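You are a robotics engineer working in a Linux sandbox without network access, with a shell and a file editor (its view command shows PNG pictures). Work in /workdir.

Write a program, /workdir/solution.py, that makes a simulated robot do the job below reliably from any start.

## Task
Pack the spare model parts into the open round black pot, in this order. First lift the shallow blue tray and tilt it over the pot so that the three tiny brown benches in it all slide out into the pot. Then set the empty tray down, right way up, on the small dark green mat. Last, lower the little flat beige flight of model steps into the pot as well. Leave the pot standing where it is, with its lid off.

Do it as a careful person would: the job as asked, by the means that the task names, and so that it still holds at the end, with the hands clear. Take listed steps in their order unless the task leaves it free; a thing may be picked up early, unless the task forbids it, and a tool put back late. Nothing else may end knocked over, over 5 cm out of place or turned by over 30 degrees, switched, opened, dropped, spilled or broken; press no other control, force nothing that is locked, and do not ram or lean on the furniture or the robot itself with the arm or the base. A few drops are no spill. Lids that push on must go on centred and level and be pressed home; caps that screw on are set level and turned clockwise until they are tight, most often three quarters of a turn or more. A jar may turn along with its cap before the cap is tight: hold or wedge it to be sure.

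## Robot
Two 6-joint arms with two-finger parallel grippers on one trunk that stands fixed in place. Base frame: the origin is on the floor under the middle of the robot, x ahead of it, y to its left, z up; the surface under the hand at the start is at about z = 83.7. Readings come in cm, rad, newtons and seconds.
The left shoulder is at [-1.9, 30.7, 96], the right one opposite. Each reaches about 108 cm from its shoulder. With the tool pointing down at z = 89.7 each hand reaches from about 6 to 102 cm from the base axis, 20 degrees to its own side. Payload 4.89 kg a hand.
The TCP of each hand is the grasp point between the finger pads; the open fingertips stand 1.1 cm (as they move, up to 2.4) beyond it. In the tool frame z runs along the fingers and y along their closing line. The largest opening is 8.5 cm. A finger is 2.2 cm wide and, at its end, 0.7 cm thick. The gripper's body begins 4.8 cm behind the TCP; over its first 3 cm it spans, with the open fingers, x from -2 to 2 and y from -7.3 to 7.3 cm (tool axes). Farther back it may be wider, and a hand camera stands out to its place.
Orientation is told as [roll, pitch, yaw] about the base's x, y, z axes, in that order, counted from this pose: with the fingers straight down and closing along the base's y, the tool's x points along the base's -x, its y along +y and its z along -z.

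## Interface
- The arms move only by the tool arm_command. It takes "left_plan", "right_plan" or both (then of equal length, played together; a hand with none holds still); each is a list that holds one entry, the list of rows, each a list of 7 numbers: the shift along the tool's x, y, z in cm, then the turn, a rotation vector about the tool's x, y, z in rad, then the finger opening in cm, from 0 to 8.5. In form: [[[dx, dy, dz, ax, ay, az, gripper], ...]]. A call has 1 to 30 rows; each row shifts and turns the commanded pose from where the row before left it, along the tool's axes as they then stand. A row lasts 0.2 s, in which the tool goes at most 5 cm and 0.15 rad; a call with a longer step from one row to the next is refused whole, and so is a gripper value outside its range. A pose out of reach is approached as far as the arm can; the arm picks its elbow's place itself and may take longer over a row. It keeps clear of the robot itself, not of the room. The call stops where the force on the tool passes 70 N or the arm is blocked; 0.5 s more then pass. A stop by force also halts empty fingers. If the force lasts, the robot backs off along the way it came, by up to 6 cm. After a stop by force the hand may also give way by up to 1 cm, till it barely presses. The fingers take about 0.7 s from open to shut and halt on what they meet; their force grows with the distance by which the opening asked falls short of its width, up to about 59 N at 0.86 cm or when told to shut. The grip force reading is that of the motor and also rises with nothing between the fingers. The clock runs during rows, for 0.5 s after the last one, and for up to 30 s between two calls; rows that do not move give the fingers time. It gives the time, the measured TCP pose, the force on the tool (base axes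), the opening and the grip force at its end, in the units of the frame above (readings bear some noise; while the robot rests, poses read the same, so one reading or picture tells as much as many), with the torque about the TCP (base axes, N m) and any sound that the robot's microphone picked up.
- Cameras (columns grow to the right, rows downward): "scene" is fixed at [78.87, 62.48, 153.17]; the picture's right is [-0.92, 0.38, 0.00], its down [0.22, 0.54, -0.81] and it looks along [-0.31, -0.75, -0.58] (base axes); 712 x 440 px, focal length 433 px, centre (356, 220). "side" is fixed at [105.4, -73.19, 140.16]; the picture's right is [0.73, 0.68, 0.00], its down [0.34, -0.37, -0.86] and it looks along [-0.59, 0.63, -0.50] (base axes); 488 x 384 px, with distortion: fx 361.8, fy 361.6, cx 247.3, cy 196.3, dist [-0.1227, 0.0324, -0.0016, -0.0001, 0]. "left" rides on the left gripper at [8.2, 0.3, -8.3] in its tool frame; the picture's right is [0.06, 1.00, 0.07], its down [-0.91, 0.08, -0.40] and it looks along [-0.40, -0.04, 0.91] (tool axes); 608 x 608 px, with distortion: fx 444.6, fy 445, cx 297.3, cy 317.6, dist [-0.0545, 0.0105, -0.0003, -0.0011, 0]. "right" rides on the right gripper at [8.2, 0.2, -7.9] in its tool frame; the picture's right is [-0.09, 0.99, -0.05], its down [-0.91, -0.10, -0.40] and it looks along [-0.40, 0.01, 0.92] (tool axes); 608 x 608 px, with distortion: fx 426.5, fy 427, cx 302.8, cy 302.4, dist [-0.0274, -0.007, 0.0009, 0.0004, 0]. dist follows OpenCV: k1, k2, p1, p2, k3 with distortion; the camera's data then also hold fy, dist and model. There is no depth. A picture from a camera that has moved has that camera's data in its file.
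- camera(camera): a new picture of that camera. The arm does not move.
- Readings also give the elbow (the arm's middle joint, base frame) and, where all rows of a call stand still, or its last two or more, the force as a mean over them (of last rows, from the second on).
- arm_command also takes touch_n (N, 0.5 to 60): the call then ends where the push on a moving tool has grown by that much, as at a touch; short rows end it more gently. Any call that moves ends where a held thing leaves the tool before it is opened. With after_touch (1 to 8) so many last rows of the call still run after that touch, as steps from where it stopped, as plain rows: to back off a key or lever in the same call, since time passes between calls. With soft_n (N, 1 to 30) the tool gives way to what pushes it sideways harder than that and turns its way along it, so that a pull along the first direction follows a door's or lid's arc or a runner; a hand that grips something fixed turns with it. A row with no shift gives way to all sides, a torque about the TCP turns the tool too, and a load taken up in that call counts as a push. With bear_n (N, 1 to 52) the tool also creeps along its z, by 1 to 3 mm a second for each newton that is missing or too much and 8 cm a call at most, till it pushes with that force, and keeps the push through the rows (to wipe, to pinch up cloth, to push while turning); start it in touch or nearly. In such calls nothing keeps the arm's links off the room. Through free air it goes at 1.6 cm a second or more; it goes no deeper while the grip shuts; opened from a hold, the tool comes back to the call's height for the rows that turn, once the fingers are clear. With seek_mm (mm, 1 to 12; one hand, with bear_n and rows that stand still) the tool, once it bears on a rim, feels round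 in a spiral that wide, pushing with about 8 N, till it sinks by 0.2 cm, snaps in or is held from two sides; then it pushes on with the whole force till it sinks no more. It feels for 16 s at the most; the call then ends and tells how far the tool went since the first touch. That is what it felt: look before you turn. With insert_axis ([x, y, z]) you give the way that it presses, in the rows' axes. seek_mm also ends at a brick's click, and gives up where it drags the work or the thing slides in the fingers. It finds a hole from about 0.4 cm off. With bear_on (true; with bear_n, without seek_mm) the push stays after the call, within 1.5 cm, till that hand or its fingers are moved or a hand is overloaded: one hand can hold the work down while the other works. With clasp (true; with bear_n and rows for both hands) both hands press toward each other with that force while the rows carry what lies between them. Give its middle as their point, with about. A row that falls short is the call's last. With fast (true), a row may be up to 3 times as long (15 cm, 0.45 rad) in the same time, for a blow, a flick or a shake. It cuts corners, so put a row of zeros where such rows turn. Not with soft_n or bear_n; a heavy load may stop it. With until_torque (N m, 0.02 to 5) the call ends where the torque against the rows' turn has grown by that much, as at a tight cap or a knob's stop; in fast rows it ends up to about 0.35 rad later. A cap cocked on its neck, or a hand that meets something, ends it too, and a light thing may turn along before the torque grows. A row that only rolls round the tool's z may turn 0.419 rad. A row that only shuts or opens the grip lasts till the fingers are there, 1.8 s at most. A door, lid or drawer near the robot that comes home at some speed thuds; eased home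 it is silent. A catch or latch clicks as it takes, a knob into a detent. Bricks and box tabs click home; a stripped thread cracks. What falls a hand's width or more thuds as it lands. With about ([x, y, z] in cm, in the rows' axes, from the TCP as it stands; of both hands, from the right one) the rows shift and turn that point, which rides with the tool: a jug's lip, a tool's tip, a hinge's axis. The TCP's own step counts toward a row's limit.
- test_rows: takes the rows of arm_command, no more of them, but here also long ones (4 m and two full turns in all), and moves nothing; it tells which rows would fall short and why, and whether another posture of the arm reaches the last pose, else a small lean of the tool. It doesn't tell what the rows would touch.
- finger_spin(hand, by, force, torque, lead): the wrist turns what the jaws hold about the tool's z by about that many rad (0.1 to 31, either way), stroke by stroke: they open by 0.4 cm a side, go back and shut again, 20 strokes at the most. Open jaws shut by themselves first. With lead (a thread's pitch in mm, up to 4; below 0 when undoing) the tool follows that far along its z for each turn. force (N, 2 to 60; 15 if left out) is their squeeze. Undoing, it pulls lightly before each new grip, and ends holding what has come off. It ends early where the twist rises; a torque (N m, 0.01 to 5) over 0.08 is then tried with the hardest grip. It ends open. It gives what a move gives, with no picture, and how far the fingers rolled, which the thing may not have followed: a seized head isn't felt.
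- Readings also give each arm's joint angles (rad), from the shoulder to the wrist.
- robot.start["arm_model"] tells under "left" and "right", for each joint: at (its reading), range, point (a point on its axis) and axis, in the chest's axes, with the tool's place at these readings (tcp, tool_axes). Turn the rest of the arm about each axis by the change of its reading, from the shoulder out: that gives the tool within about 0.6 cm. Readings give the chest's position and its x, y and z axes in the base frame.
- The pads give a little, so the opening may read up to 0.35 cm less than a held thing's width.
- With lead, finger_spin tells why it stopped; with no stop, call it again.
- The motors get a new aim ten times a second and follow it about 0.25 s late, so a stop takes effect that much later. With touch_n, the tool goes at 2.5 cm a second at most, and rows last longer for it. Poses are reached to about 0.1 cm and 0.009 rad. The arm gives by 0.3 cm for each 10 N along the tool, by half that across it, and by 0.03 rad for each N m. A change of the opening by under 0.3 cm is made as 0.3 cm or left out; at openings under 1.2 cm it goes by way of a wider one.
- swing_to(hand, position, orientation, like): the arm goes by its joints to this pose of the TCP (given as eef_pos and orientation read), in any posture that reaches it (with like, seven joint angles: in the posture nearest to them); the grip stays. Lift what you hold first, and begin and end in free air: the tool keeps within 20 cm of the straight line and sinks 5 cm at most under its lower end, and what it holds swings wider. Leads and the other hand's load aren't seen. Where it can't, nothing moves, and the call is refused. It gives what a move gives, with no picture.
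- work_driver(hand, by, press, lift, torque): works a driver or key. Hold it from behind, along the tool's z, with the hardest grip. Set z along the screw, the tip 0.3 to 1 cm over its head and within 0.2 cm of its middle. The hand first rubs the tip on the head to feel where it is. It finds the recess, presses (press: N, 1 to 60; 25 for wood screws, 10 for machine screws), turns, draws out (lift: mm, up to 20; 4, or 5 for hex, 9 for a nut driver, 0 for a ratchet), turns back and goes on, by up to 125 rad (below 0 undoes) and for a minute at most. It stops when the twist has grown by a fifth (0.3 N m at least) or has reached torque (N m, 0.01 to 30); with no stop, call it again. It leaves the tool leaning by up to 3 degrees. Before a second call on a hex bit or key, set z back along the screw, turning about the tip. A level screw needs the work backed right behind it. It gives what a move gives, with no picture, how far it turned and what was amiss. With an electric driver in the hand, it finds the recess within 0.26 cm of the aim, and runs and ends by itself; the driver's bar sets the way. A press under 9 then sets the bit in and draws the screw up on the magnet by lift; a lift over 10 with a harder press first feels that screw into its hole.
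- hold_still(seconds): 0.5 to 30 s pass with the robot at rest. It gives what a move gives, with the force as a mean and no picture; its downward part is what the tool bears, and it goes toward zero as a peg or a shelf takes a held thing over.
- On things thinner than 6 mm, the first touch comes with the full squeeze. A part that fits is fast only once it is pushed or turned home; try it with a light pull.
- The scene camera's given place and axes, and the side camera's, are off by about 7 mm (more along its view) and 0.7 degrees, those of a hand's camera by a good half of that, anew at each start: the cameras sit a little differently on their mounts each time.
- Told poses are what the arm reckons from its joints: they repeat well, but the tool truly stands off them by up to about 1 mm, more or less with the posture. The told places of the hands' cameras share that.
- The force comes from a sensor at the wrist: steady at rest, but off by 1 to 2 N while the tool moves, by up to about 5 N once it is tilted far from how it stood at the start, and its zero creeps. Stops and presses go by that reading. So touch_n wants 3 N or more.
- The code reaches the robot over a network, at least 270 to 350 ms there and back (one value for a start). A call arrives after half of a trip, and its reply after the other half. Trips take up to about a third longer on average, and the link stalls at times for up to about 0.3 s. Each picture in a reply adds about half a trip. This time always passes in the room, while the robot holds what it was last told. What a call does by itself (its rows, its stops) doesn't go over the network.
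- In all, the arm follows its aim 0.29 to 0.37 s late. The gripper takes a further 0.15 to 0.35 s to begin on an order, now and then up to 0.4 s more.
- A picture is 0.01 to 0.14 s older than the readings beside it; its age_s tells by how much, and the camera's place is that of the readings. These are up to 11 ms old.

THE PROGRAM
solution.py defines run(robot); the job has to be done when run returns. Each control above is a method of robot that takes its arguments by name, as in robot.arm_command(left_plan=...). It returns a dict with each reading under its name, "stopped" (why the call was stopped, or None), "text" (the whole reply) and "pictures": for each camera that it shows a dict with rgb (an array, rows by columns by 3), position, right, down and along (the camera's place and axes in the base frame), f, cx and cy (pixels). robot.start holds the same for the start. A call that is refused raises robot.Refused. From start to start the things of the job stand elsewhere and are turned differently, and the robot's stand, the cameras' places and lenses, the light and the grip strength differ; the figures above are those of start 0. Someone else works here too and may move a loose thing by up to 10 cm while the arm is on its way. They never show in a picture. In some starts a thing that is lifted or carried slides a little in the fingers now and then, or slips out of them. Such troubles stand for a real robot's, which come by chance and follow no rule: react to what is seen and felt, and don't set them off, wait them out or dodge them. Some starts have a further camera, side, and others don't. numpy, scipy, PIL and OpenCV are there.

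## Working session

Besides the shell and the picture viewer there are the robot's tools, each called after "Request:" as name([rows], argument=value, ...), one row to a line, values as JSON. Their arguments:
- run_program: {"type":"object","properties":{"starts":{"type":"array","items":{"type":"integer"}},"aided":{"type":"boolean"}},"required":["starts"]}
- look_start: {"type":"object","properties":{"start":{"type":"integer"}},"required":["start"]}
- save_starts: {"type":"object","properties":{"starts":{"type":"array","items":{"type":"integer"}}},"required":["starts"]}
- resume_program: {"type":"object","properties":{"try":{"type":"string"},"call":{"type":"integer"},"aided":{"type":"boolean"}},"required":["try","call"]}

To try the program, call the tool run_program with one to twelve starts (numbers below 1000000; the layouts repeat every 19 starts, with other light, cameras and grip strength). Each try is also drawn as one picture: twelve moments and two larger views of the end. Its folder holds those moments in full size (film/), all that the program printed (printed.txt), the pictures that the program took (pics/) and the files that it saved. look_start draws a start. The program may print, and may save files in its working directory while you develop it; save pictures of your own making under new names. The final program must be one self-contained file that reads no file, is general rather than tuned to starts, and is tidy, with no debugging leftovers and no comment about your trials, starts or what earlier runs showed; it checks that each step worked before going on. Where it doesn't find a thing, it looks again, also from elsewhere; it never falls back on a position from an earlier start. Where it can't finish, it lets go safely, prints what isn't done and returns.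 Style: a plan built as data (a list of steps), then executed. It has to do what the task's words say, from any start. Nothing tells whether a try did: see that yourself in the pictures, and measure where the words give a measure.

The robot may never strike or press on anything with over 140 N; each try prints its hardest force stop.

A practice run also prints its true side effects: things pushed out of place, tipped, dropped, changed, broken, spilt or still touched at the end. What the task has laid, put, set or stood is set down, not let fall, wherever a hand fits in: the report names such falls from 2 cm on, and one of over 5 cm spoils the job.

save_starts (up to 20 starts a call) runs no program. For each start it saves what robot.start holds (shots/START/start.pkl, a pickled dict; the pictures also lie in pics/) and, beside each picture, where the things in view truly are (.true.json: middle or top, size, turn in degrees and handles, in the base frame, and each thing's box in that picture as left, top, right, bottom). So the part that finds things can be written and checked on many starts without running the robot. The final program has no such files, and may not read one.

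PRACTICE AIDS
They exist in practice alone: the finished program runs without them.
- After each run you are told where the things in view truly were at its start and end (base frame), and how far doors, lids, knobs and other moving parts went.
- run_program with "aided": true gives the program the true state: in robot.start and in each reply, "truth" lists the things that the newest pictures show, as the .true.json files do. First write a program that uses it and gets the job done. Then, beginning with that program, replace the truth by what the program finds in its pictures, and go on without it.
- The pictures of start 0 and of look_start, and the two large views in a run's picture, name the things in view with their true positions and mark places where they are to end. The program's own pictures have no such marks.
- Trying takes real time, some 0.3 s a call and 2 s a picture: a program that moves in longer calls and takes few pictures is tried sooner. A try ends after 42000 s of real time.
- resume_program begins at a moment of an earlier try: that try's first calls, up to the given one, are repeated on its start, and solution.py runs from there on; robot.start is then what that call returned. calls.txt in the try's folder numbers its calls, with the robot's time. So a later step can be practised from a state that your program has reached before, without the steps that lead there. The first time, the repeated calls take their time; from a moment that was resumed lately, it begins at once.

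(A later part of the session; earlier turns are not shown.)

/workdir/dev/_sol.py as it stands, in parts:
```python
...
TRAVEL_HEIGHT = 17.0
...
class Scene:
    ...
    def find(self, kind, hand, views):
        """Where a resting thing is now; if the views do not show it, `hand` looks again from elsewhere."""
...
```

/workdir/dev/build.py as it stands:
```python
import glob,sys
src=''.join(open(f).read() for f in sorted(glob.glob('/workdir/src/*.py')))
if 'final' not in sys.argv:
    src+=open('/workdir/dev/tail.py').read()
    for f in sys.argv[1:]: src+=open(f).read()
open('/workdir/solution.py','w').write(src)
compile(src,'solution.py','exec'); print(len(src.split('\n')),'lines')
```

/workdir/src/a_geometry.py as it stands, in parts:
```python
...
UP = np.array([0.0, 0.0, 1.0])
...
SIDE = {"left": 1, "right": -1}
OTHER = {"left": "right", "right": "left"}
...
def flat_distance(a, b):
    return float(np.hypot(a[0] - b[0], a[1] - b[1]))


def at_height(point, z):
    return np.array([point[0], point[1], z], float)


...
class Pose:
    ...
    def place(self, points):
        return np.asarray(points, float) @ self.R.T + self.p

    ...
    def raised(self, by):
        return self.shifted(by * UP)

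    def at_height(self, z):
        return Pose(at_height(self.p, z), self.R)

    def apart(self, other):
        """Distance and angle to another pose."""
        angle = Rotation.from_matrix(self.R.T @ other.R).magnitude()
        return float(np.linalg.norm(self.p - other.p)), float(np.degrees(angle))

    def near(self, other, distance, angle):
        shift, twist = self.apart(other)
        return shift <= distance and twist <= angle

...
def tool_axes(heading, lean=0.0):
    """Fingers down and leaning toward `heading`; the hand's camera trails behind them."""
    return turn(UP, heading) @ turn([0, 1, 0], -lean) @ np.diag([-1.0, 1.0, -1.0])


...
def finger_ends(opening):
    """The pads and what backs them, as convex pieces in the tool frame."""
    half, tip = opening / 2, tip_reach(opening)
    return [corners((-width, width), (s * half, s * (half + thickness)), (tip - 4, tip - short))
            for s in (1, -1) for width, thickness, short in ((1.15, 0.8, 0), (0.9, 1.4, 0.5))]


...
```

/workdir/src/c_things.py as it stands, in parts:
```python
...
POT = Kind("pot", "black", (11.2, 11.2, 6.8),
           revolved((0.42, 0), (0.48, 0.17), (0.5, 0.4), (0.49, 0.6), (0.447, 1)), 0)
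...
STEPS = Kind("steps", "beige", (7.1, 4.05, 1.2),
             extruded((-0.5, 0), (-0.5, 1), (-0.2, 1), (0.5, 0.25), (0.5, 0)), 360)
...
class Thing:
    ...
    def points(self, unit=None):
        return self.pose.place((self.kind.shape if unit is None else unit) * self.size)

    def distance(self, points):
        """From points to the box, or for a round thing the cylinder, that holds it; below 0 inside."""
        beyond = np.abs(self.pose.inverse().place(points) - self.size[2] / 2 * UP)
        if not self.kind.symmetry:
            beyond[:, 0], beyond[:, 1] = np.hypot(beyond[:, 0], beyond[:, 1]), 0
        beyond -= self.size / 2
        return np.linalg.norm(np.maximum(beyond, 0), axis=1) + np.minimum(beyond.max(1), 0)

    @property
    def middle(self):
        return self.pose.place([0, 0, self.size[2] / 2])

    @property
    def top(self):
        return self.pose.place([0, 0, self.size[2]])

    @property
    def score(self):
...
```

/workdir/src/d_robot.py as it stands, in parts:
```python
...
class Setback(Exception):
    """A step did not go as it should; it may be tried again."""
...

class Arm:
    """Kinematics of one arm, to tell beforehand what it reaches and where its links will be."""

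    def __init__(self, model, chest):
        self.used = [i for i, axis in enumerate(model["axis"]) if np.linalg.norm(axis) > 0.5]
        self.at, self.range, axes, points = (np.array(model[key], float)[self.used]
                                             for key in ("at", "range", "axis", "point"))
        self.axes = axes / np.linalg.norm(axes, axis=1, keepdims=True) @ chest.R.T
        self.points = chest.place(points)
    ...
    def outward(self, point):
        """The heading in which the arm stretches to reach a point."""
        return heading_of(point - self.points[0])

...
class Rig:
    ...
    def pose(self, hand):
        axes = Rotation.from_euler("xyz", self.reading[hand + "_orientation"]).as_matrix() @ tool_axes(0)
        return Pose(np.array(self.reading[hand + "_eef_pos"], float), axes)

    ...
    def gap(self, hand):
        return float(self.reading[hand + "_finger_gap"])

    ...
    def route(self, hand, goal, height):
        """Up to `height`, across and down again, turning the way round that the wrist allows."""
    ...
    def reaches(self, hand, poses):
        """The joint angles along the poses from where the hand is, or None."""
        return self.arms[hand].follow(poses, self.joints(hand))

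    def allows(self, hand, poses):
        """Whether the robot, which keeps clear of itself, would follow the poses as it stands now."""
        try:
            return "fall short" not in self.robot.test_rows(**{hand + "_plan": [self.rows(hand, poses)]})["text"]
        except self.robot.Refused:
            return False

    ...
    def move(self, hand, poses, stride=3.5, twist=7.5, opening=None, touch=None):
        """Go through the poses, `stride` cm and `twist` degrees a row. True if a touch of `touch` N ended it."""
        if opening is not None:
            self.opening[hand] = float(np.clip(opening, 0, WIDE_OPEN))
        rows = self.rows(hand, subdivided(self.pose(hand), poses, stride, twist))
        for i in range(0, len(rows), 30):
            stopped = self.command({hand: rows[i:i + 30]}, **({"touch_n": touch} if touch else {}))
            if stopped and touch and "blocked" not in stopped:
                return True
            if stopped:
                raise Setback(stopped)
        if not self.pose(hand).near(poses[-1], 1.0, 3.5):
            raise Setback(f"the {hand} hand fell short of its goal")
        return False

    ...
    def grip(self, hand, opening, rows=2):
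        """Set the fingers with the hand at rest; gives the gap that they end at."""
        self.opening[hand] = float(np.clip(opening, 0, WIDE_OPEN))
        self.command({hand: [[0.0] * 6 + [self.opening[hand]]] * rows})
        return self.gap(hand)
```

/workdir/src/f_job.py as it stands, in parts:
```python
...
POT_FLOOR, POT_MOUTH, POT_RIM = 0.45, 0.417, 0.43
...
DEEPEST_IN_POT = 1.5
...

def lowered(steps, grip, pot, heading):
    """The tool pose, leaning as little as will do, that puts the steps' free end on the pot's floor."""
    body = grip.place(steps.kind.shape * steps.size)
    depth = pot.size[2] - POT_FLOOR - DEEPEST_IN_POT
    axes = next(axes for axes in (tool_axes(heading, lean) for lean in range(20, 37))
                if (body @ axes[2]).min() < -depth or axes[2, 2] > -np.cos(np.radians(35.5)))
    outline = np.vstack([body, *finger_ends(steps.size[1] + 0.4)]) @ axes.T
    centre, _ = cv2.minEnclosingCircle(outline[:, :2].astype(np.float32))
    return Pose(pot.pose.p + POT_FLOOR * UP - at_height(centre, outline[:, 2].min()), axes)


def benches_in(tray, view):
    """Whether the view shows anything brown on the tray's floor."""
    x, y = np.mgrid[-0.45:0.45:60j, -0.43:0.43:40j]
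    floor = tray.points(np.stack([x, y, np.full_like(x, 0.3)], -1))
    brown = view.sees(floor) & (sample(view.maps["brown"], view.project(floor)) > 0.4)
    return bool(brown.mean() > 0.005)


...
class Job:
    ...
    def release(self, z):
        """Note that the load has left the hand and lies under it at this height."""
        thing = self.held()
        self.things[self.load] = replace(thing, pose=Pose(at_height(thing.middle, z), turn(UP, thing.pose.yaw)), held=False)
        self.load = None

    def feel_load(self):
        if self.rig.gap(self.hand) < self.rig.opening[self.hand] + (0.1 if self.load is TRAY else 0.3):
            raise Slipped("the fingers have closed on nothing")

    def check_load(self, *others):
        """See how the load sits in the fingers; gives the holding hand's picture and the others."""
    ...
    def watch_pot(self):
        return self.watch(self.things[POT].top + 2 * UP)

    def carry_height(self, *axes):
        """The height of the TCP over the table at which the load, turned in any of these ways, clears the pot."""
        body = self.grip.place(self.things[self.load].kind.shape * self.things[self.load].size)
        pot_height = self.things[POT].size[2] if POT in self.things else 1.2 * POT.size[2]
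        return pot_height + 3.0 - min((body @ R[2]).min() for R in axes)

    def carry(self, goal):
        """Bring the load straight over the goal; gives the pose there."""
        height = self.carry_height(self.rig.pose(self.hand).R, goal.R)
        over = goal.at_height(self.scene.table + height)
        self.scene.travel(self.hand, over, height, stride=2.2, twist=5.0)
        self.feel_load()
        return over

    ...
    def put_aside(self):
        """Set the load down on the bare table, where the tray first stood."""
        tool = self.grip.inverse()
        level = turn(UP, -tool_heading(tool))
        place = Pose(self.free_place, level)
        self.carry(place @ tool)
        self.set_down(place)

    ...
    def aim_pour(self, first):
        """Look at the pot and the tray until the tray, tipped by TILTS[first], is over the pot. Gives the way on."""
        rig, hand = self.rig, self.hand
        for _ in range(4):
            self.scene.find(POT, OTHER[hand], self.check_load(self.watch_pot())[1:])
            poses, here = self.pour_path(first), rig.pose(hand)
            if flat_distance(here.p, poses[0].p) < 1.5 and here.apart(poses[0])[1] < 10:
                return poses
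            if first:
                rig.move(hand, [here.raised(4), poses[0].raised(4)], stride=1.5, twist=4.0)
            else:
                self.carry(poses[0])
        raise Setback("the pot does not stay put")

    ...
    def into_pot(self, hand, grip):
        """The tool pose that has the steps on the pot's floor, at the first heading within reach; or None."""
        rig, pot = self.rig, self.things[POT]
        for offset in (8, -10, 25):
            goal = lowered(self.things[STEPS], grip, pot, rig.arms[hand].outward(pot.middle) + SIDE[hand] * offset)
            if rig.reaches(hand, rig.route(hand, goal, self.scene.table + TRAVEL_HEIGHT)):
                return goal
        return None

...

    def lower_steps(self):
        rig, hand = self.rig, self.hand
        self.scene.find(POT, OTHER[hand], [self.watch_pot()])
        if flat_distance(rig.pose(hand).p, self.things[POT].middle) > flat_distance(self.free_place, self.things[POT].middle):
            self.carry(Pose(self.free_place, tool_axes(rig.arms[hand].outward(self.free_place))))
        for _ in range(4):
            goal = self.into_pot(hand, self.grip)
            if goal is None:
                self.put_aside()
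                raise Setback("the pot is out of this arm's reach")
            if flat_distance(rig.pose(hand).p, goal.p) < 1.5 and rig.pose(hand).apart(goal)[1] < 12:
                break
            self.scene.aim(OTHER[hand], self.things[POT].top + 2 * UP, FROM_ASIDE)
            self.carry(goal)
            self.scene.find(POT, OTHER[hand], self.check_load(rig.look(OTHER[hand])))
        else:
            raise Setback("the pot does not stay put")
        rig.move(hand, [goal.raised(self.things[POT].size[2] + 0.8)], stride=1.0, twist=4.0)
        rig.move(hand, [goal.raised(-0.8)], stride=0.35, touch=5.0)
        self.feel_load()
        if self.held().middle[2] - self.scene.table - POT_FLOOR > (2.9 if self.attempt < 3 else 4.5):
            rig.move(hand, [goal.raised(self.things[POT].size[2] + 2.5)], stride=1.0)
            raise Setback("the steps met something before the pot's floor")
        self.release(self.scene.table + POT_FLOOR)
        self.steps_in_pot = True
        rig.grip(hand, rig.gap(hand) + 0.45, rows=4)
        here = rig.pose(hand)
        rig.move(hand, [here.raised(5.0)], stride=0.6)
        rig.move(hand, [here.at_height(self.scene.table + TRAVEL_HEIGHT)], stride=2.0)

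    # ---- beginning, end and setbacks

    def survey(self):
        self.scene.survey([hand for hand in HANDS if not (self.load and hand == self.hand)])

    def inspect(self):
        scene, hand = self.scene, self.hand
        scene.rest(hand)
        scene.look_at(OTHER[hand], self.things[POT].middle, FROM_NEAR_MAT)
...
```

```bash
cd /workdir && python3 - <<'EOF'
p='/workdir/src/f_job.py'; s=open(p).read()
old=s[s.index("def lowered("):s.index("def benches_in")]
new='''def lowered(body, pot, heading, lean):
    """The tool pose that centres the fingers and what they hold in the pot, its free end on the floor."""
    axes = tool_axes(heading, lean)
    outline = np.vstack([body, *finger_ends(np.ptp(body[:, 1]) + 0.4)]) @ axes.T
    centre, _ = cv2.minEnclosingCircle(outline[:, :2].astype(np.float32))
    return Pose(pot.pose.p + POT_FLOOR * UP - at_height(centre, outline[:, 2].min()), axes)


def lowering(body, pot, heading):
    """The fingers are too short for the pot, so they lean until the free end reaches its floor.

    Gives that pose, and a flatter one to go on to as far as the rim allows.
    """
    leans = (lean for lean in range(12, 33) if lowered(body, pot, heading, lean).p[2] > pot.top[2] - DEEPEST_IN_POT)
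    lean = next(leans, 33)
    return lowered(body, pot, heading, lean), lowered(body, pot, heading, lean - 12)


'''
s=s.replace(old,new)
s=s.replace('''        """The tool pose that has the steps on the pot's floor, at the first heading within reach; or None."""''','''        """The poses for lowering the steps into the pot, at the first heading within reach; or None."""''')
s=s.replace('''            goal = lowered(self.things[STEPS], grip, pot, rig.arms[hand].outward(pot.middle) + SIDE[hand] * offset)
            if rig.reaches(hand, rig.route(hand, goal, self.scene.table + TRAVEL_HEIGHT)):
                return goal
''','''            poses = lowering(self.things[STEPS].at(grip), pot, rig.arms[hand].outward(pot.middle) + SIDE[hand] * offset)
            if rig.reaches(hand, rig.route(hand, poses[0], self.scene.table + TRAVEL_HEIGHT)):
                return poses
''')
s=s.replace("        body = self.grip.place(self.things[self.load].kind.shape * self.things[self.load].size)\n","        body = self.things[self.load].at(self.grip)\n")
old=s[s.index("    def lower_steps("):s.index("    # ---- beginning, end")]
new='''    def aim_steps(self):
        """Look at the pot and the steps until these hang over its middle. Gives the poses for lowering them."""
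        rig, hand = self.rig, self.hand
        for _ in range(4):
            self.scene.find(POT, OTHER[hand], self.check_load(self.watch_pot()))
            poses = self.into_pot(hand, self.grip)
            if poses is None:
                self.put_aside()
                raise Setback("the pot is out of this arm's reach")
            if rig.pose(hand).over(poses[0]):
                return poses
            self.carry(poses[0])
        raise Setback("the pot does not stay put")

    def lower_steps(self):
        rig, hand = self.rig, self.hand
        if self.attempt == 1:
            self.carry(Pose(self.free_place, tool_axes(rig.arms[hand].outward(self.free_place))))
        steep, flat = self.aim_steps()
        clear = steep.raised(self.things[POT].size[2] + 0.8)
        rig.move(hand, [clear], stride=1.0, twist=4.0)
        rig.move(hand, [steep.raised(-0.8)], stride=0.35, touch=5.0)
        self.feel_load()
        short = rig.pose(hand).p[2] - steep.p[2]
        if short > (1.8 if self.attempt < 3 else 2.8):
            rig.move(hand, [clear], stride=1.0)
            raise Setback("the steps met something above the pot's floor")
        with suppress(FellShort):
            rig.move(hand, [flat.raised(short + 0.1)], twist=1.0, touch=4.0)
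        self.release(self.scene.table + POT_FLOOR)
        self.steps_in_pot = True
        rig.grip(hand, rig.gap(hand) + 0.45, rows=4)
        here = rig.pose(hand)
        rig.move(hand, [here.raised(5.0)], stride=0.6)
        rig.move(hand, [here.at_height(self.scene.table + TRAVEL_HEIGHT)], stride=2.0)

'''
s=s.replace(old,new)
s=s.replace("if flat_distance(here.p, poses[0].p) < 1.5 and here.apart(poses[0])[1] < 10:","if here.over(poses[0]):")
open(p,'w').write(s)
p='/workdir/src/a_geometry.py'; s=open(p).read()
s=s.replace('''    @property
    def yaw(self):''','''    def over(self, other):
        return self.near(other.at_height(self.p[2]), 1.5, 10.0)

    @property
    def yaw(self):''')
open(p,'w').write(s)
p='/workdir/src/c_things.py'; s=open(p).read()
s=s.replace('''    def distance(self, points):''','''    def at(self, pose):
        return replace(self, pose=pose).points()

    def distance(self, points):''')
open(p,'w').write(s)
p='/workdir/src/d_robot.py'; s=open(p).read()
s=s.replace('''class Arm:''','''class FellShort(Setback):
    """The arm could not follow a move to its end."""


class Arm:''').replace('raise Setback(f"the {hand} hand fell','raise FellShort(f"the {hand} hand fell')
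open(p,'w').write(s)
EOF
python3 dev/build.py
```

```text
1464 lines
```

Request:
run_program(starts=[1])

```text
start 1: the program ran to its end; ended at 282 s after 160 calls; force stops 0; side effects: none; picture: runs/010_start1/film.png
truly, at the start (base frame, cm): parts tray middle [62.6, 7.5, 77.2], turned -84.0 degrees; airbrush cleaning pot middle [58.8, -13.4, 79.3], turned 90.0 degrees; model waiting bench middle [61.2, 7.3, 76.9], turned -84.0 degrees; model waiting bench middle [63.9, 7.6, 76.9], turned -84.0 degrees; model waiting bench middle [62.6, 7.5, 76.9], turned -84.0 degrees; small craft mat middle [83.5, 2.7, 76.3], turned -84.0 degrees; model entrance steps middle [55.3, 35.1, 76.6], turned 175.0 degrees; cleaning pot lid middle [69.5, -32.8, 80.3], turned -84.0 degrees
truly, at the end (base frame, cm): parts tray middle [83.2, 2.7, 77.6], turned -84.0 degrees; airbrush cleaning pot middle [59.0, -13.2, 79.3], turned 90.0 degrees; model waiting bench middle [55.4, -10.5, 76.7], turned -174.0 degrees; model waiting bench middle [57.2, -12.6, 76.6], turned -161.0 degrees; model waiting bench middle [59.7, -11.3, 76.7], turned 4.0 degrees; small craft mat middle [83.5, 2.7, 76.3], turned -84.0 degrees; model entrance steps middle [56.7, -13.7, 77.2], turned -161.0 degrees
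truly, parts that move: magnifier turns from -5 (shut) to 95 (open) degrees: -0.3 at the start, -0.4 to -0.3 on the way, -0.4 at the end; magnifier wing nut turns from -180 (shut) to 90 (open) degrees: -0 at the start, -0 to -0 on the way, -0 at the end; clip wing nut turns from -180 (shut) to 90 (open) degrees: 0 at the start, 0 to 0 on the way, 0 at the end; clip arm turns from -60 (shut) to 60 (open) degrees: -0 at the start, -0 to -0 on the way, -0 at the end; stand cross bar turns from -60 (shut) to 60 (open) degrees: 0 at the start, 0 to 0 on the way, 0 at the end; spare-clamp wing nut turns from -180 (shut) to 90 (open) degrees: 0 at the start, 0 to 0 on the way, 0 at the end; spare clamp pin turns from -50 (shut) to 50 (open) degrees: -0 at the start, -0 to -0 on the way, -0 at the end; crocodile clip turns from 0 (shut) to 26 (open) degrees: -0 at the start, -0 to -0 on the way, -0 at the end
lower the steps into the pot: it slipped out of the fingers
lower the steps into the pot: it slipped out of the fingers
lift the steps: the fingers have closed on nothing
lower the steps into the pot: it slipped out of the fingers
done
```

```bash
cd /workdir && grep table runs/010_start1/log.txt; sed -n '/== lift the steps/,$p' runs/010_start1/log.txt | grep -v " pic " | sed 's/eft hand): the force on the tool changed b/TOUCH/; s/size\[[^]]*\]//' | cut -c1-150 | head -100
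```

```text
 table 75.94
== lift the steps
   [64] t116 left 14 [56.34 35.23 92.27] [ 0.  2. -0.] F [ 1.  -0.5  0.1] gap 8.51  
 update True steps p[55.22 35.08 76.55] yaw -5.4 tilt 0.0  sup 1.00 fill 1.00 seen 1.00
   [66] t120 left 9 [57.39 34.81 80.4 ] [-0. -0. -5.] F [ 0.3 -0.1 -0.3] gap 5.33  
 update True steps p[55.21 35.04 76.55] yaw -5.5 tilt 0.0  sup 1.00 fill 1.00 seen 1.35
   [69] t124 left 13 [57.42 34.82 78.05] [ 0.  0. -6.] F [1.  0.1 0.4] gap 5.33 TOUCH 
 update True steps p[55.18 35.04 76.55] yaw -5.7 tilt 0.0  sup 1.00 fill 1.00 seen 0.73
   [71] t126 left 1 [57.4  34.8  78.24] [ 0.  0. -6.] F [ 0.5  0.  -0.5] gap 5.33  
   [72] t128 left 2 [57.4  34.79 78.27] [ 0.  0. -6.] F [ 0.3  0.6 -0.1] gap 3.89  
   [73] t129 left 3 [57.4  34.8  81.23] [ 0.  0. -6.] F [ 0.4 -0.2 -1.2] gap 3.89  
 held moved [-0.02 -0.07 -0.03] 0.3deg steps p[55.19 34.98 79.48] yaw -5.7 tilt 0.1  sup 1.00 fill 1.00 seen 0.66
== lower the steps into the pot
   [75] t131 left 20 [57.58 33.95 87.81] [-0.  0. -6.] F [ 0.8  0.5 -1. ] gap 3.17 ft hand): the held thing left the tool; th 
PRINT lower the steps into the pot: it slipped out of the fingers
   [76] t133 left 2 [57.58 33.94 87.79] [-0.  0. -6.] F [ 0.6  0.5 -0.8] gap 3.64  
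   [77] t134 left 2 [57.54 33.93 90.  ] [ 0. -0. -6.] F [ 0.3  0.1 -0.7] gap 3.64  
== lift the steps
   [79] t137 left 6 [56.53 34.27 92.24] [-0.  2.  0.] F [ 0.8  0.  -0.5] gap 8.51  
 update True steps p[55.38 35.07 76.55] yaw -0.8 tilt 0.0  sup 1.00 fill 1.00 seen 1.00
   [81] t141 left 9 [57.66 35.08 80.42] [ 0.  0. -1.] F [0.8 0.1 0. ] gap 5.33  
 update True steps p[55.4  35.06 76.55] yaw -0.8 tilt 0.0  sup 0.99 fill 1.00 seen 1.36
   [84] t145 left 14 [57.54 34.99 78.01] [ 0. -0. -1.] F [ 0.5 -0.1  0.9] gap 5.33 TOUCH 
 update True steps p[55.37 35.03 76.55] yaw -1.0 tilt 0.0  sup 0.99 fill 1.00 seen 0.72
   [86] t147 left 1 [57.53 34.98 78.24] [ 0. -0. -1.] F [ 0.8  0.  -0.8] gap 5.33  
   [87] t149 left 2 [57.54 34.99 78.29] [-0.  0. -1.] F [ 0.7 -0.2 -0.3] gap 3.89  
   [88] t151 left 3 [57.56 35.01 81.3 ] [-0.  0. -1.] F [ 0.6  0.2 -0.9] gap 3.89  
 held moved [ 0.02 -0.09 -0.11] 0.0deg steps p[55.43 34.99 79.46] yaw -0.8 tilt 0.0  sup 1.00 fill 1.00 seen 0.65
== lower the steps into the pot
   [91] t156 right 14 [ 50.74 -29.35 113.59] [  0. -23.  70.] F [-0.5 -1.9  1. ] gap 8.51  
 held moved [-0.03  0.02  0.11] 2.9deg steps p[55.41 35.02 79.53] yaw -1.3 tilt 2.9  sup 1.00 fill 1.00 seen 0.99
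 update True pot p[ 56.84 -13.35  79.15] yaw 0.0 tilt 0.0  sup 0.99 fill 0.98 seen 1.00
   [94] t160 left 29 [57.56 13.55 89.78] [  0. -11. -18.] F [ 1.   0.4 -0.6] gap 3.01 eft hand): the held thing left the tool; t ['heard: thud']
PRINT lower the steps into the pot: it slipped out of the fingers
   [95] t162 left 2 [57.55 13.53 89.79] [  0. -11. -18.] F [ 0.7  0.5 -0.8] gap 3.47  
   [96] t163 left 1 [57.57 13.52 89.91] [  0. -11. -18.] F [ 0.9  0.2 -0.8] gap 3.47  
== lift the steps
   [98] t166 left 6 [56.99 14.17 92.3 ] [0. 3. 0.] F [ 0.4 -0.2  0.1] gap 8.51  
 update True steps p[55.55 18.89 76.55] yaw -21.5 tilt 0.0  sup 1.00 fill 1.00 seen 1.00
   [100] t170 left 9 [57.69 18.07 80.43] [  0.  -0. -21.] F [ 0.8 -0.1  0. ] gap 5.33  
 update True steps p[55.51 18.85 76.55] yaw -21.6 tilt 0.0  sup 1.00 fill 1.00 seen 1.26
   [103] t174 left 14 [57.58 18.04 78.05] [  0.  -0. -21.] F [0.3 0.  1.2] gap 5.33 TOUCH 
 update True steps p[55.51 18.87 76.55] yaw -21.8 tilt 0.0  sup 0.99 fill 0.98 seen 0.72
   [105] t176 left 1 [57.57 18.04 78.25] [  0.  -0. -21.] F [ 0.4  0.  -0.1] gap 5.33  
   [106] t178 left 2 [57.58 18.04 78.3 ] [  0.  -0. -21.] F [ 0.6 -0.1 -0.5] gap 3.89  
   [107] t180 left 3 [57.52 18.02 81.26] [  0.  -0. -21.] F [ 0.5 -0.2 -0.6] gap 3.17  
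PRINT lift the steps: the fingers have closed on nothing
   [108] t181 left 2 [57.53 18.02 81.27] [  0.  -0. -21.] F [ 0.7 -0.4 -0.7] gap 3.67  
   [109] t184 left 6 [57.53 18.05 89.97] [  0.  -0. -21.] F [ 0.4 -0.5 -0.8] gap 3.67  
== lift the steps
   [111] t186 left 6 [56.61 18.93 92.22] [ 0.  2. -0.] F [ 0.4 -0.5  0. ] gap 8.51  
 update True steps p[55.73 18.97 76.55] yaw -11.1 tilt 0.0  sup 1.00 fill 1.00 seen 1.00
   [113] t190 left 9 [57.86 18.51 80.38] [  0.   0. -11.] F [ 0.5 -0.2 -0.2] gap 5.33  
 update True steps p[55.71 18.96 76.55] yaw -11.3 tilt 0.0  sup 1.00 fill 0.99 seen 1.34
   [116] t194 left 13 [57.89 18.48 78.03] [  0.   0. -12.] F [ 0.4 -0.6  0.7] gap 5.33 TOUCH 
 update True steps p[55.7  18.95 76.55] yaw -11.3 tilt 0.0  sup 1.00 fill 0.99 seen 0.71
   [118] t196 left 1 [57.9  18.49 78.25] [  0.   0. -12.] F [ 1.   0.  -0.5] gap 5.33  
   [119] t198 left 2 [57.82 18.55 78.28] [  0.   0. -12.] F [ 0.6 -0.5 -0.4] gap 3.89  
   [120] t200 left 3 [57.82 18.49 81.26] [  0.   0. -12.] F [ 0.4  0.1 -1.4] gap 3.89  
 held moved [-0.08  0.05 -0.09] 0.5deg steps p[55.63 18.95 79.44] yaw -11.7 tilt 0.2  sup 1.00 fill 0.96 seen 0.67
== lower the steps into the pot
 held moved [-0.01  0.01  0.08] 2.7deg steps p[55.62 18.96 79.52] yaw -11.9 tilt 2.5  sup 1.00 fill 0.97 seen 1.00
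 update True pot p[ 56.84 -13.36  79.15] yaw 0.0 tilt 0.0  sup 0.99 fill 0.98 seen 1.00
   [124] t205 left 21 [57.64 -2.68 89.89] [  0. -16. -29.] F [ 0.4  0.2 -0.7] gap 3.11 eft hand): the held thing left the tool; t 
PRINT lower the steps into the pot: it slipped out of the fingers
   [125] t207 left 2 [57.62 -2.7  89.88] [ -0. -17. -29.] F [ 0.5  0.4 -0.7] gap 3.64  
   [126] t208 left 1 [57.68 -2.65 89.97] [ -0. -17. -29.] F [ 0.2  0.1 -1. ] gap 3.64  
== lift the steps
   [128] t211 right 10 [46.76 -9.35 99.73] [  0. -23.  40.] F [-0.3 -2.   0.9] gap 8.51  
 update True steps p[60.64  8.7  76.55] yaw -166.8 tilt 0.0  sup 0.84 fill 1.00 seen 1.00
   [130] t217 left 18 [ 39.83  41.79 112.3 ] [0. 0. 0.] F [ 0.7 -0.8 -0.4] gap 3.64  
 rest left
   [131] t222 right 17 [62.81  9.26 80.45] [ 0.  0. 13.] F [ 0.1 -0.1  0. ] gap 5.33  
 update True steps p[60.51  8.46 76.55] yaw -170.2 tilt 0.0  sup 0.99 fill 1.00 seen 1.53
   [134] t226 right 14 [62.76  8.82 78.02] [-0. -0. 10.] F [ 0.2 -0.3  1.3] gap 5.33 ight hand): the force on the tool changed  
 update True steps p[60.53  8.42 76.55] yaw -170.8 tilt 0.0  sup 0.97 fill 1.00 seen 0.70
   [136] t228 right 1 [62.7   8.74 78.21] [-0. -0. 10.] F [-0.2 -0.4  0. ] gap 5.33  
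   [137] t230 right 2 [62.71  8.75 78.25] [-0. -0. 10.] F [-0.1 -0.5  0.3] gap 4.03  
   [138] t232 right 3 [62.7   8.76 81.2 ] [-0. -0. 10.] F [-0.1 -0.1 -0.2] gap 4.03  
 held moved [ 0.01 -0.19 -0.14] 1.5deg steps p[60.51  8.28 79.37] yaw -170.1 tilt 1.5  sup 1.00 fill 1.00 seen 0.62
== lower the steps into the pot
   [141] t238 left 14 [ 48.63   9.47 116.26] [  0. -27. -70.] F [ 1.  -0.4 -1.5] gap 8.51  
 held moved [-0.01 -0.01  0.02] 0.7deg steps p[60.5   8.28 79.39] yaw -170.2 tilt 1.4  sup 1.00 fill 1.00 seen 0.74
 update True pot p[ 56.8  -13.24  79.15] yaw 0.0 tilt 0.0  sup 0.93 fill 0.87 seen 0.60
   [144] t243 left 14 [ 39.89  41.97 111.91] [-0.  0.  0.] F [ 0.6 -0.9 -0.8] gap 8.51  
 rest left
   [145] t247 right 17 [ 57.61 -12.85  89.91] [ -0. -23.  21.] F [-0.3 -1.4  0.7] gap 4.03  
   [147] t251 left 14 [ 50.86   3.32 113.64] [  0. -22. -70.] F [ 1.2  0.1 -1.3] gap 8.51  
 held moved [-0.11 -0.04  0.07] 2.0deg steps p[ 56.24 -13.48  87.43] yaw -158.3 tilt 22.8  sup 1.00 fill 1.00 seen 0.90
 update True pot p[ 56.86 -13.33  79.15] yaw 0.0 tilt 0.0  sup 0.96 fill 0.98 seen 1.44
   [150] t254 right 2 [ 57.64 -13.06  88.15] [  0. -24.  21.] F [-0.6 -1.7  0.6] gap 4.03  
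   [151] t259 right 24 [ 57.85 -12.93  80.98] [  0. -24.  21.] F [-0.2 -1.5  2.4] gap 4.03 ight hand): the force on the tool changed  
   [152] t262 right 13 [ 57.89 -12.89  80.77] [  0. -18.  21.] F [-0.1 -1.3  1.4] gap 4.03 ght hand): the force on the tool changed b 
   [153] t264 right 4 [ 57.9  -12.9   80.82] [ -0. -18.  21.] F [ 0.  -0.8  2.1] gap 4.52  
   [154] t266 right 9 [ 57.9  -12.88  85.78] [ -0. -18.  21.] F [-0.2 -1.3  0.5] gap 4.52  
   [155] t268 right 4 [ 57.85 -12.91  92.97] [ -0. -18.  21.] F [-0.4 -1.4  0.6] gap 4.52  
== check the result and draw back
   [156] t272 right 14 [ 40.08 -42.05 111.93] [0. 0. 0.] F [-0.1 -0.3 -0.2] gap 4.52  
 rest right
   [158] t276 left 14 [ 57.35 -13.23  99.63] [ 0.  4. -0.] F [ 0.9  0.  -0.7] gap 8.51  
   [160] t282 left 22 [ 39.77  41.95 111.95] [-0.  0.  0.] F [ 0.6 -0.3 -0.8] gap 8.51  
```

```bash
cd /workdir && wc -l src/*.py && cat src/a_geometry.py src/b_view.py
```

```text
  138 src/a_geometry.py
  163 src/b_view.py
  276 src/c_things.py
  213 src/d_robot.py
  156 src/e_scene.py
  467 src/f_job.py
 1413 total
"""Pour the benches from the tray into the pot, put the tray on the mat, lower the steps into the pot.

Lengths are in cm in the base frame; angles are in degrees unless a name says otherwise.
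"""
import copy
import itertools
from contextlib import suppress
from dataclasses import dataclass, replace

import cv2
import numpy as np
from scipy.optimize import least_squares
from scipy.spatial.transform import Rotation

UP = np.array([0.0, 0.0, 1.0])
HANDS = ("left", "right")
SIDE = {"left": 1, "right": -1}
OTHER = {"left": "right", "right": "left"}
WIDE_OPEN = 8.5
PAD_HALF_WIDTH = 1.1


# ------------------------------------------------------------------------------------ geometry

def turn(axis, angle):
    axis = np.asarray(axis, float)
    return Rotation.from_rotvec(axis / np.linalg.norm(axis) * np.radians(angle)).as_matrix()


def direction(heading):
    return turn(UP, heading)[:, 0]


def heading_of(vector):
    return float(np.degrees(np.arctan2(vector[1], vector[0])))


def wrap(angle, period=360.0):
    return (angle + period / 2) % period - period / 2


def flat_distance(a, b):
    return float(np.hypot(a[0] - b[0], a[1] - b[1]))


def at_height(point, z):
    return np.array([point[0], point[1], z], float)


@dataclass(frozen=True, eq=False)
class Pose:
    p: np.ndarray
    R: np.ndarray

    def __matmul__(self, other):
        return Pose(self.p + self.R @ other.p, self.R @ other.R)

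    def inverse(self):
        return Pose(-self.R.T @ self.p, self.R.T)

    def place(self, points):
        return np.asarray(points, float) @ self.R.T + self.p

    def shifted(self, by):
        return Pose(self.p + by, self.R)

    def raised(self, by):
        return self.shifted(by * UP)

    def at_height(self, z):
        return Pose(at_height(self.p, z), self.R)

    def apart(self, other):
        """Distance and angle to another pose."""
        angle = Rotation.from_matrix(self.R.T @ other.R).magnitude()
        return float(np.linalg.norm(self.p - other.p)), float(np.degrees(angle))

    def near(self, other, distance, angle):
        shift, twist = self.apart(other)
        return shift <= distance and twist <= angle

    def over(self, other):
        return self.near(other.at_height(self.p[2]), 1.5, 10.0)

    @property
    def yaw(self):
        return heading_of(self.R[:, 0])

    @property
    def tilt(self):
        return float(np.degrees(np.arccos(np.clip(self.R[2, 2], -1, 1))))


def tool_axes(heading, lean=0.0):
    """Fingers down and leaning toward `heading`; the hand's camera trails behind them."""
    return turn(UP, heading) @ turn([0, 1, 0], -lean) @ np.diag([-1.0, 1.0, -1.0])


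def tool_heading(pose):
    return wrap(heading_of(pose.R[:, 1]) - 90)


def tip_reach(opening):
    """How far the fingertips stand beyond the TCP."""
    return float(np.sqrt(5.75 ** 2 - (opening / 2 - 0.55) ** 2) - 3.3)


def corners(xs, ys, zs):
    return np.array(list(itertools.product(xs, ys, zs)), float)


def ring(radius, z, count=36):
    a = np.linspace(0, 2 * np.pi, count, endpoint=False)
    return np.stack([radius * np.cos(a), radius * np.sin(a), np.full(count, z)], 1)


def finger_ends(opening):
    """The pads and what backs them, as convex pieces in the tool frame."""
    half, tip = opening / 2, tip_reach(opening)
    return [corners((-width, width), (s * half, s * (half + thickness)), (tip - 4, tip - short))
            for s in (1, -1) for width, thickness, short in ((1.15, 0.8, 0), (0.9, 1.4, 0.5))]


def hand_parts(opening):
    """Convex pieces of the fingers, their linkage and the palm, in the tool frame."""
    half, tip = opening / 2, tip_reach(opening)
    linkages = [np.vstack([corners((-1.5, 1.5), (s * half, s * (half + 1.6)), (tip - 3.7,)),
                           corners((-2, 2), (s * half, s * (half + 3.2)), (tip - 4.4,)),
                           corners((-2, 2), (s * 1.0, s * 7.0), (-8,))]) for s in (1, -1)]
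    return [*finger_ends(opening), *linkages, corners((-2, 2), (-4.2, 4.2), (-9, -4.8))]


def hand_points(opening):
    """Points spread through the hand and its camera."""
    parts = [*hand_parts(opening), corners((6.7, 10.2), (-2.2, 2.2), (-11.5, -8.2))]
    return np.array([a + t * (b - a) for part in parts for a, b in itertools.permutations(part, 2) for t in (0, 0.35)])


# ------------------------------------------------------------------------------------ pictures

class View:
    """One picture, the pose of its camera, and the pixels that the robot does not hide."""

    def __init__(self, name, picture):
        self.name = name
        self.rgb = np.ascontiguousarray(picture["rgb"], np.uint8)
        axes = np.array([picture["right"], picture["down"], picture["along"]], float).T
        self.told = Pose(np.array(picture["position"], float), Rotation.from_matrix(axes).as_matrix())
        self.pose = self.told
        self.f = float(picture["f"])
        self.K = np.array([[self.f, 0, picture["cx"] - 0.5],
                           [0, picture.get("fy", self.f), picture["cy"] - 0.5], [0, 0, 1]], float)
        self.dist = np.array(picture.get("dist", np.zeros(5)), float)
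        self.free = np.zeros(self.rgb.shape[:2], np.uint8)
        self.free[3:-3, 3:-3] = 1
        self.smooth = cv2.GaussianBlur(self.rgb.astype(np.float32), (0, 0), 0.8)
        self.maps = {}

    def project(self, points):
        c = (np.asarray(points, float) - self.pose.p) @ self.pose.R
        depth = np.maximum(c[..., 2], 0.5)
        x, y = c[..., 0] / depth, c[..., 1] / depth
        k1, k2, p1, p2, k3 = self.dist
        inside = x * x + y * y < 2.0
        r = np.minimum(x * x + y * y, 2.0)
        k = 1 + k1 * r + k2 * r ** 2 + k3 * r ** 3
        u = x * k + inside * (2 * p1 * x * y + p2 * (r + 2 * x * x))
        v = y * k + inside * (p1 * (r + 2 * y * y) + 2 * p2 * x * y)
        return np.stack([self.K[0, 2] + self.K[0, 0] * u, self.K[1, 2] + self.K[1, 1] * v], -1)

    def rays(self, pixels):
        """Unit rays through pixels, in the camera's axes."""
        xy = cv2.undistortPoints(np.asarray(pixels, float).reshape(-1, 1, 2), self.K, self.dist)[:, 0]
        rays = np.column_stack([xy, np.ones(len(xy))])
        return rays / np.linalg.norm(rays, axis=1, keepdims=True)

    def on_plane(self, pixels, z):
        rays = self.rays(pixels) @ self.pose.R.T
        return self.pose.p + rays * ((z - self.pose.p[2]) / np.minimum(rays[:, 2], -1e-3))[:, None]

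    def scale(self, point):
        """Pixels to the cm at a point."""
        return self.f / max(float((point - self.pose.p) @ self.pose.R[:, 2]), 3.0)

    def hull(self, points):
        pixels = self.project(points)
        return pixels[cv2.convexHull(pixels.astype(np.float32), returnPoints=False)[:, 0]]

    def silhouette(self, points, grow=0):
        mask = np.zeros_like(self.free)
        if ((points - self.pose.p) @ self.pose.R[:, 2]).max() > 1:
            outline = np.round(self.hull(points)).astype(np.int32)
            cv2.fillConvexPoly(mask, outline, 1)
            if grow:
                cv2.polylines(mask, [outline], True, 1, 2 * int(grow))
        return mask

    def hide(self, points, grow=0):
        self.free = self.free & (1 - self.silhouette(points, grow))

    def without(self, things):
        """The same view with these things hidden as well."""
        view = copy.copy(self)
        for thing in things:
            view.hide(thing.points(), min(4 + 0.3 * self.scale(thing.middle), 20))
        return view

    def sees(self, points):
        ahead = (np.asarray(points, float) - self.pose.p) @ self.pose.R[:, 2] > 2
        return ahead & (sample(self.free, self.project(points), cv2.INTER_NEAREST) > 0)


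def sample(image, pixels, method=cv2.INTER_LINEAR):
    grid = np.asarray(pixels, np.float32)
    if grid.ndim == 3:
        return cv2.remap(image, grid, None, method)
    return cv2.remap(image, grid.reshape(1, -1, 2), None, method)[0]


def tints(rgb):
    """Brightness, and how yellow (against blue) and how red (against green) colours are."""
    r, g, b = (np.asarray(rgb, np.float32)[..., i] + 4 for i in range(3))
    return (r + g + b) / 3, (r + g - 2 * b) / (r + g + 2 * b), (r - g) / (r + g)


def wood_mask(view):
    light, yellow, red = tints(cv2.GaussianBlur(view.rgb, (0, 0), 1.0))
    return (yellow > 0.27) & (red > -0.1) & (red < 0.33) & (light > 35) & (view.free > 0)


# ---------------------------------------------------------------------------- self-calibration

def cross_rays(origin_a, ray_a, origin_b, ray_b):
    """Where pairs of rays meet, the angle (rad) by which they miss, and the sine between them."""
    normal = np.cross(ray_a, ray_b)
    sine = np.maximum(np.linalg.norm(normal, axis=1), 1e-6)
    base = origin_b - origin_a
    ta = np.sum(np.cross(base, ray_b) * normal, 1) / sine ** 2
    tb = np.sum(np.cross(base, ray_a) * normal, 1) / sine ** 2
    points = (origin_a + ray_a * ta[:, None] + origin_b + ray_b * tb[:, None]) / 2
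    miss = normal @ base / sine / np.maximum(np.hypot(ta, tb), 1.0)
    return points, np.where(np.minimum(ta, tb) > 8, miss, 1.0), sine


def match_views(views):
    """Features seen in two views each, as (view, pixels, view, pixels), that fit the told poses."""
    sift = cv2.SIFT_create(nfeatures=2500, contrastThreshold=0.012, enable_precise_upscale=True)
    found = []
    for view in views:
        keys, codes = sift.detectAndCompute(cv2.cvtColor(view.rgb, cv2.COLOR_RGB2GRAY), view.free)
        if len(keys) > 10:
            found.append((view, np.array([k.pt for k in keys]), codes))
    pairs = []
    for (a, pixels_a, codes_a), (b, pixels_b, codes_b) in itertools.combinations(found, 2):
        best = [m for m, n in cv2.BFMatcher().knnMatch(codes_a, codes_b, k=2) if m.distance < 0.8 * n.distance]
        if not best:
            continue
        pa, pb = pixels_a[[m.queryIdx for m in best]], pixels_b[[m.trainIdx for m in best]]
        _, miss, sine = cross_rays(a.told.p, a.rays(pa) @ a.told.R.T, b.told.p, b.rays(pb) @ b.told.R.T)
        keep = (np.abs(miss) < 0.035) & (sine > 0.08)
        if keep.any():
            pairs.append((a, pa[keep], b, pb[keep]))
    return pairs


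def calibrate(pairs):
    """How each hand's camera truly sits: the correction that makes the matched rays meet."""
    rays = [(a, a.rays(pa), b, b.rays(pb)) for a, pa, b, pb in pairs]
    usual = np.tile([0.3, 0.3, 0.4, 0.006, 0.006, 0.006], 2)

    def corrections(x):
        return {hand: Pose(v[:3], Rotation.from_rotvec(v[3:]).as_matrix())
                for hand, v in zip(HANDS, (x * usual).reshape(2, 6))}

    def misses(x):
        fix, out = corrections(x), [0.5 * x]
        for a, ra, b, rb in rays:
            A, B = a.told @ fix[a.name], b.told @ fix[b.name]
            out.append(a.f * cross_rays(A.p, ra @ A.R.T, B.p, rb @ B.R.T)[1])
        return np.concatenate(out)

    x = np.zeros(12)
    for tolerance in (4.0, 1.5, 0.6):
        x = least_squares(misses, x, loss="cauchy", f_scale=tolerance, max_nfev=25).x
    return corrections(x)


def table_height(pairs):
    """The height shared by most of the features that lie amid bare wood; None if too few do."""
    heights = [np.zeros(0)]
    amid = {a: cv2.blur(wood_mask(a).astype(np.float32), (25, 25)) for a in {pair[0] for pair in pairs}}
    for a, pa, b, pb in pairs:
        points, miss, sine = cross_rays(a.pose.p, a.rays(pa) @ a.pose.R.T, b.pose.p, b.rays(pb) @ b.pose.R.T)
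        heights.append(points[(np.abs(miss) * a.f < 1.0) & (sine > 0.25) & (sample(amid[a], pa) > 0.8), 2])
    heights = np.concatenate(heights)
    together = np.abs(heights[:, None] - heights) < 0.3
    if len(heights) == 0 or together.sum(1).max() < 10:
        return None
    return float(np.median(heights[together[together.sum(1).argmax()]]))
```

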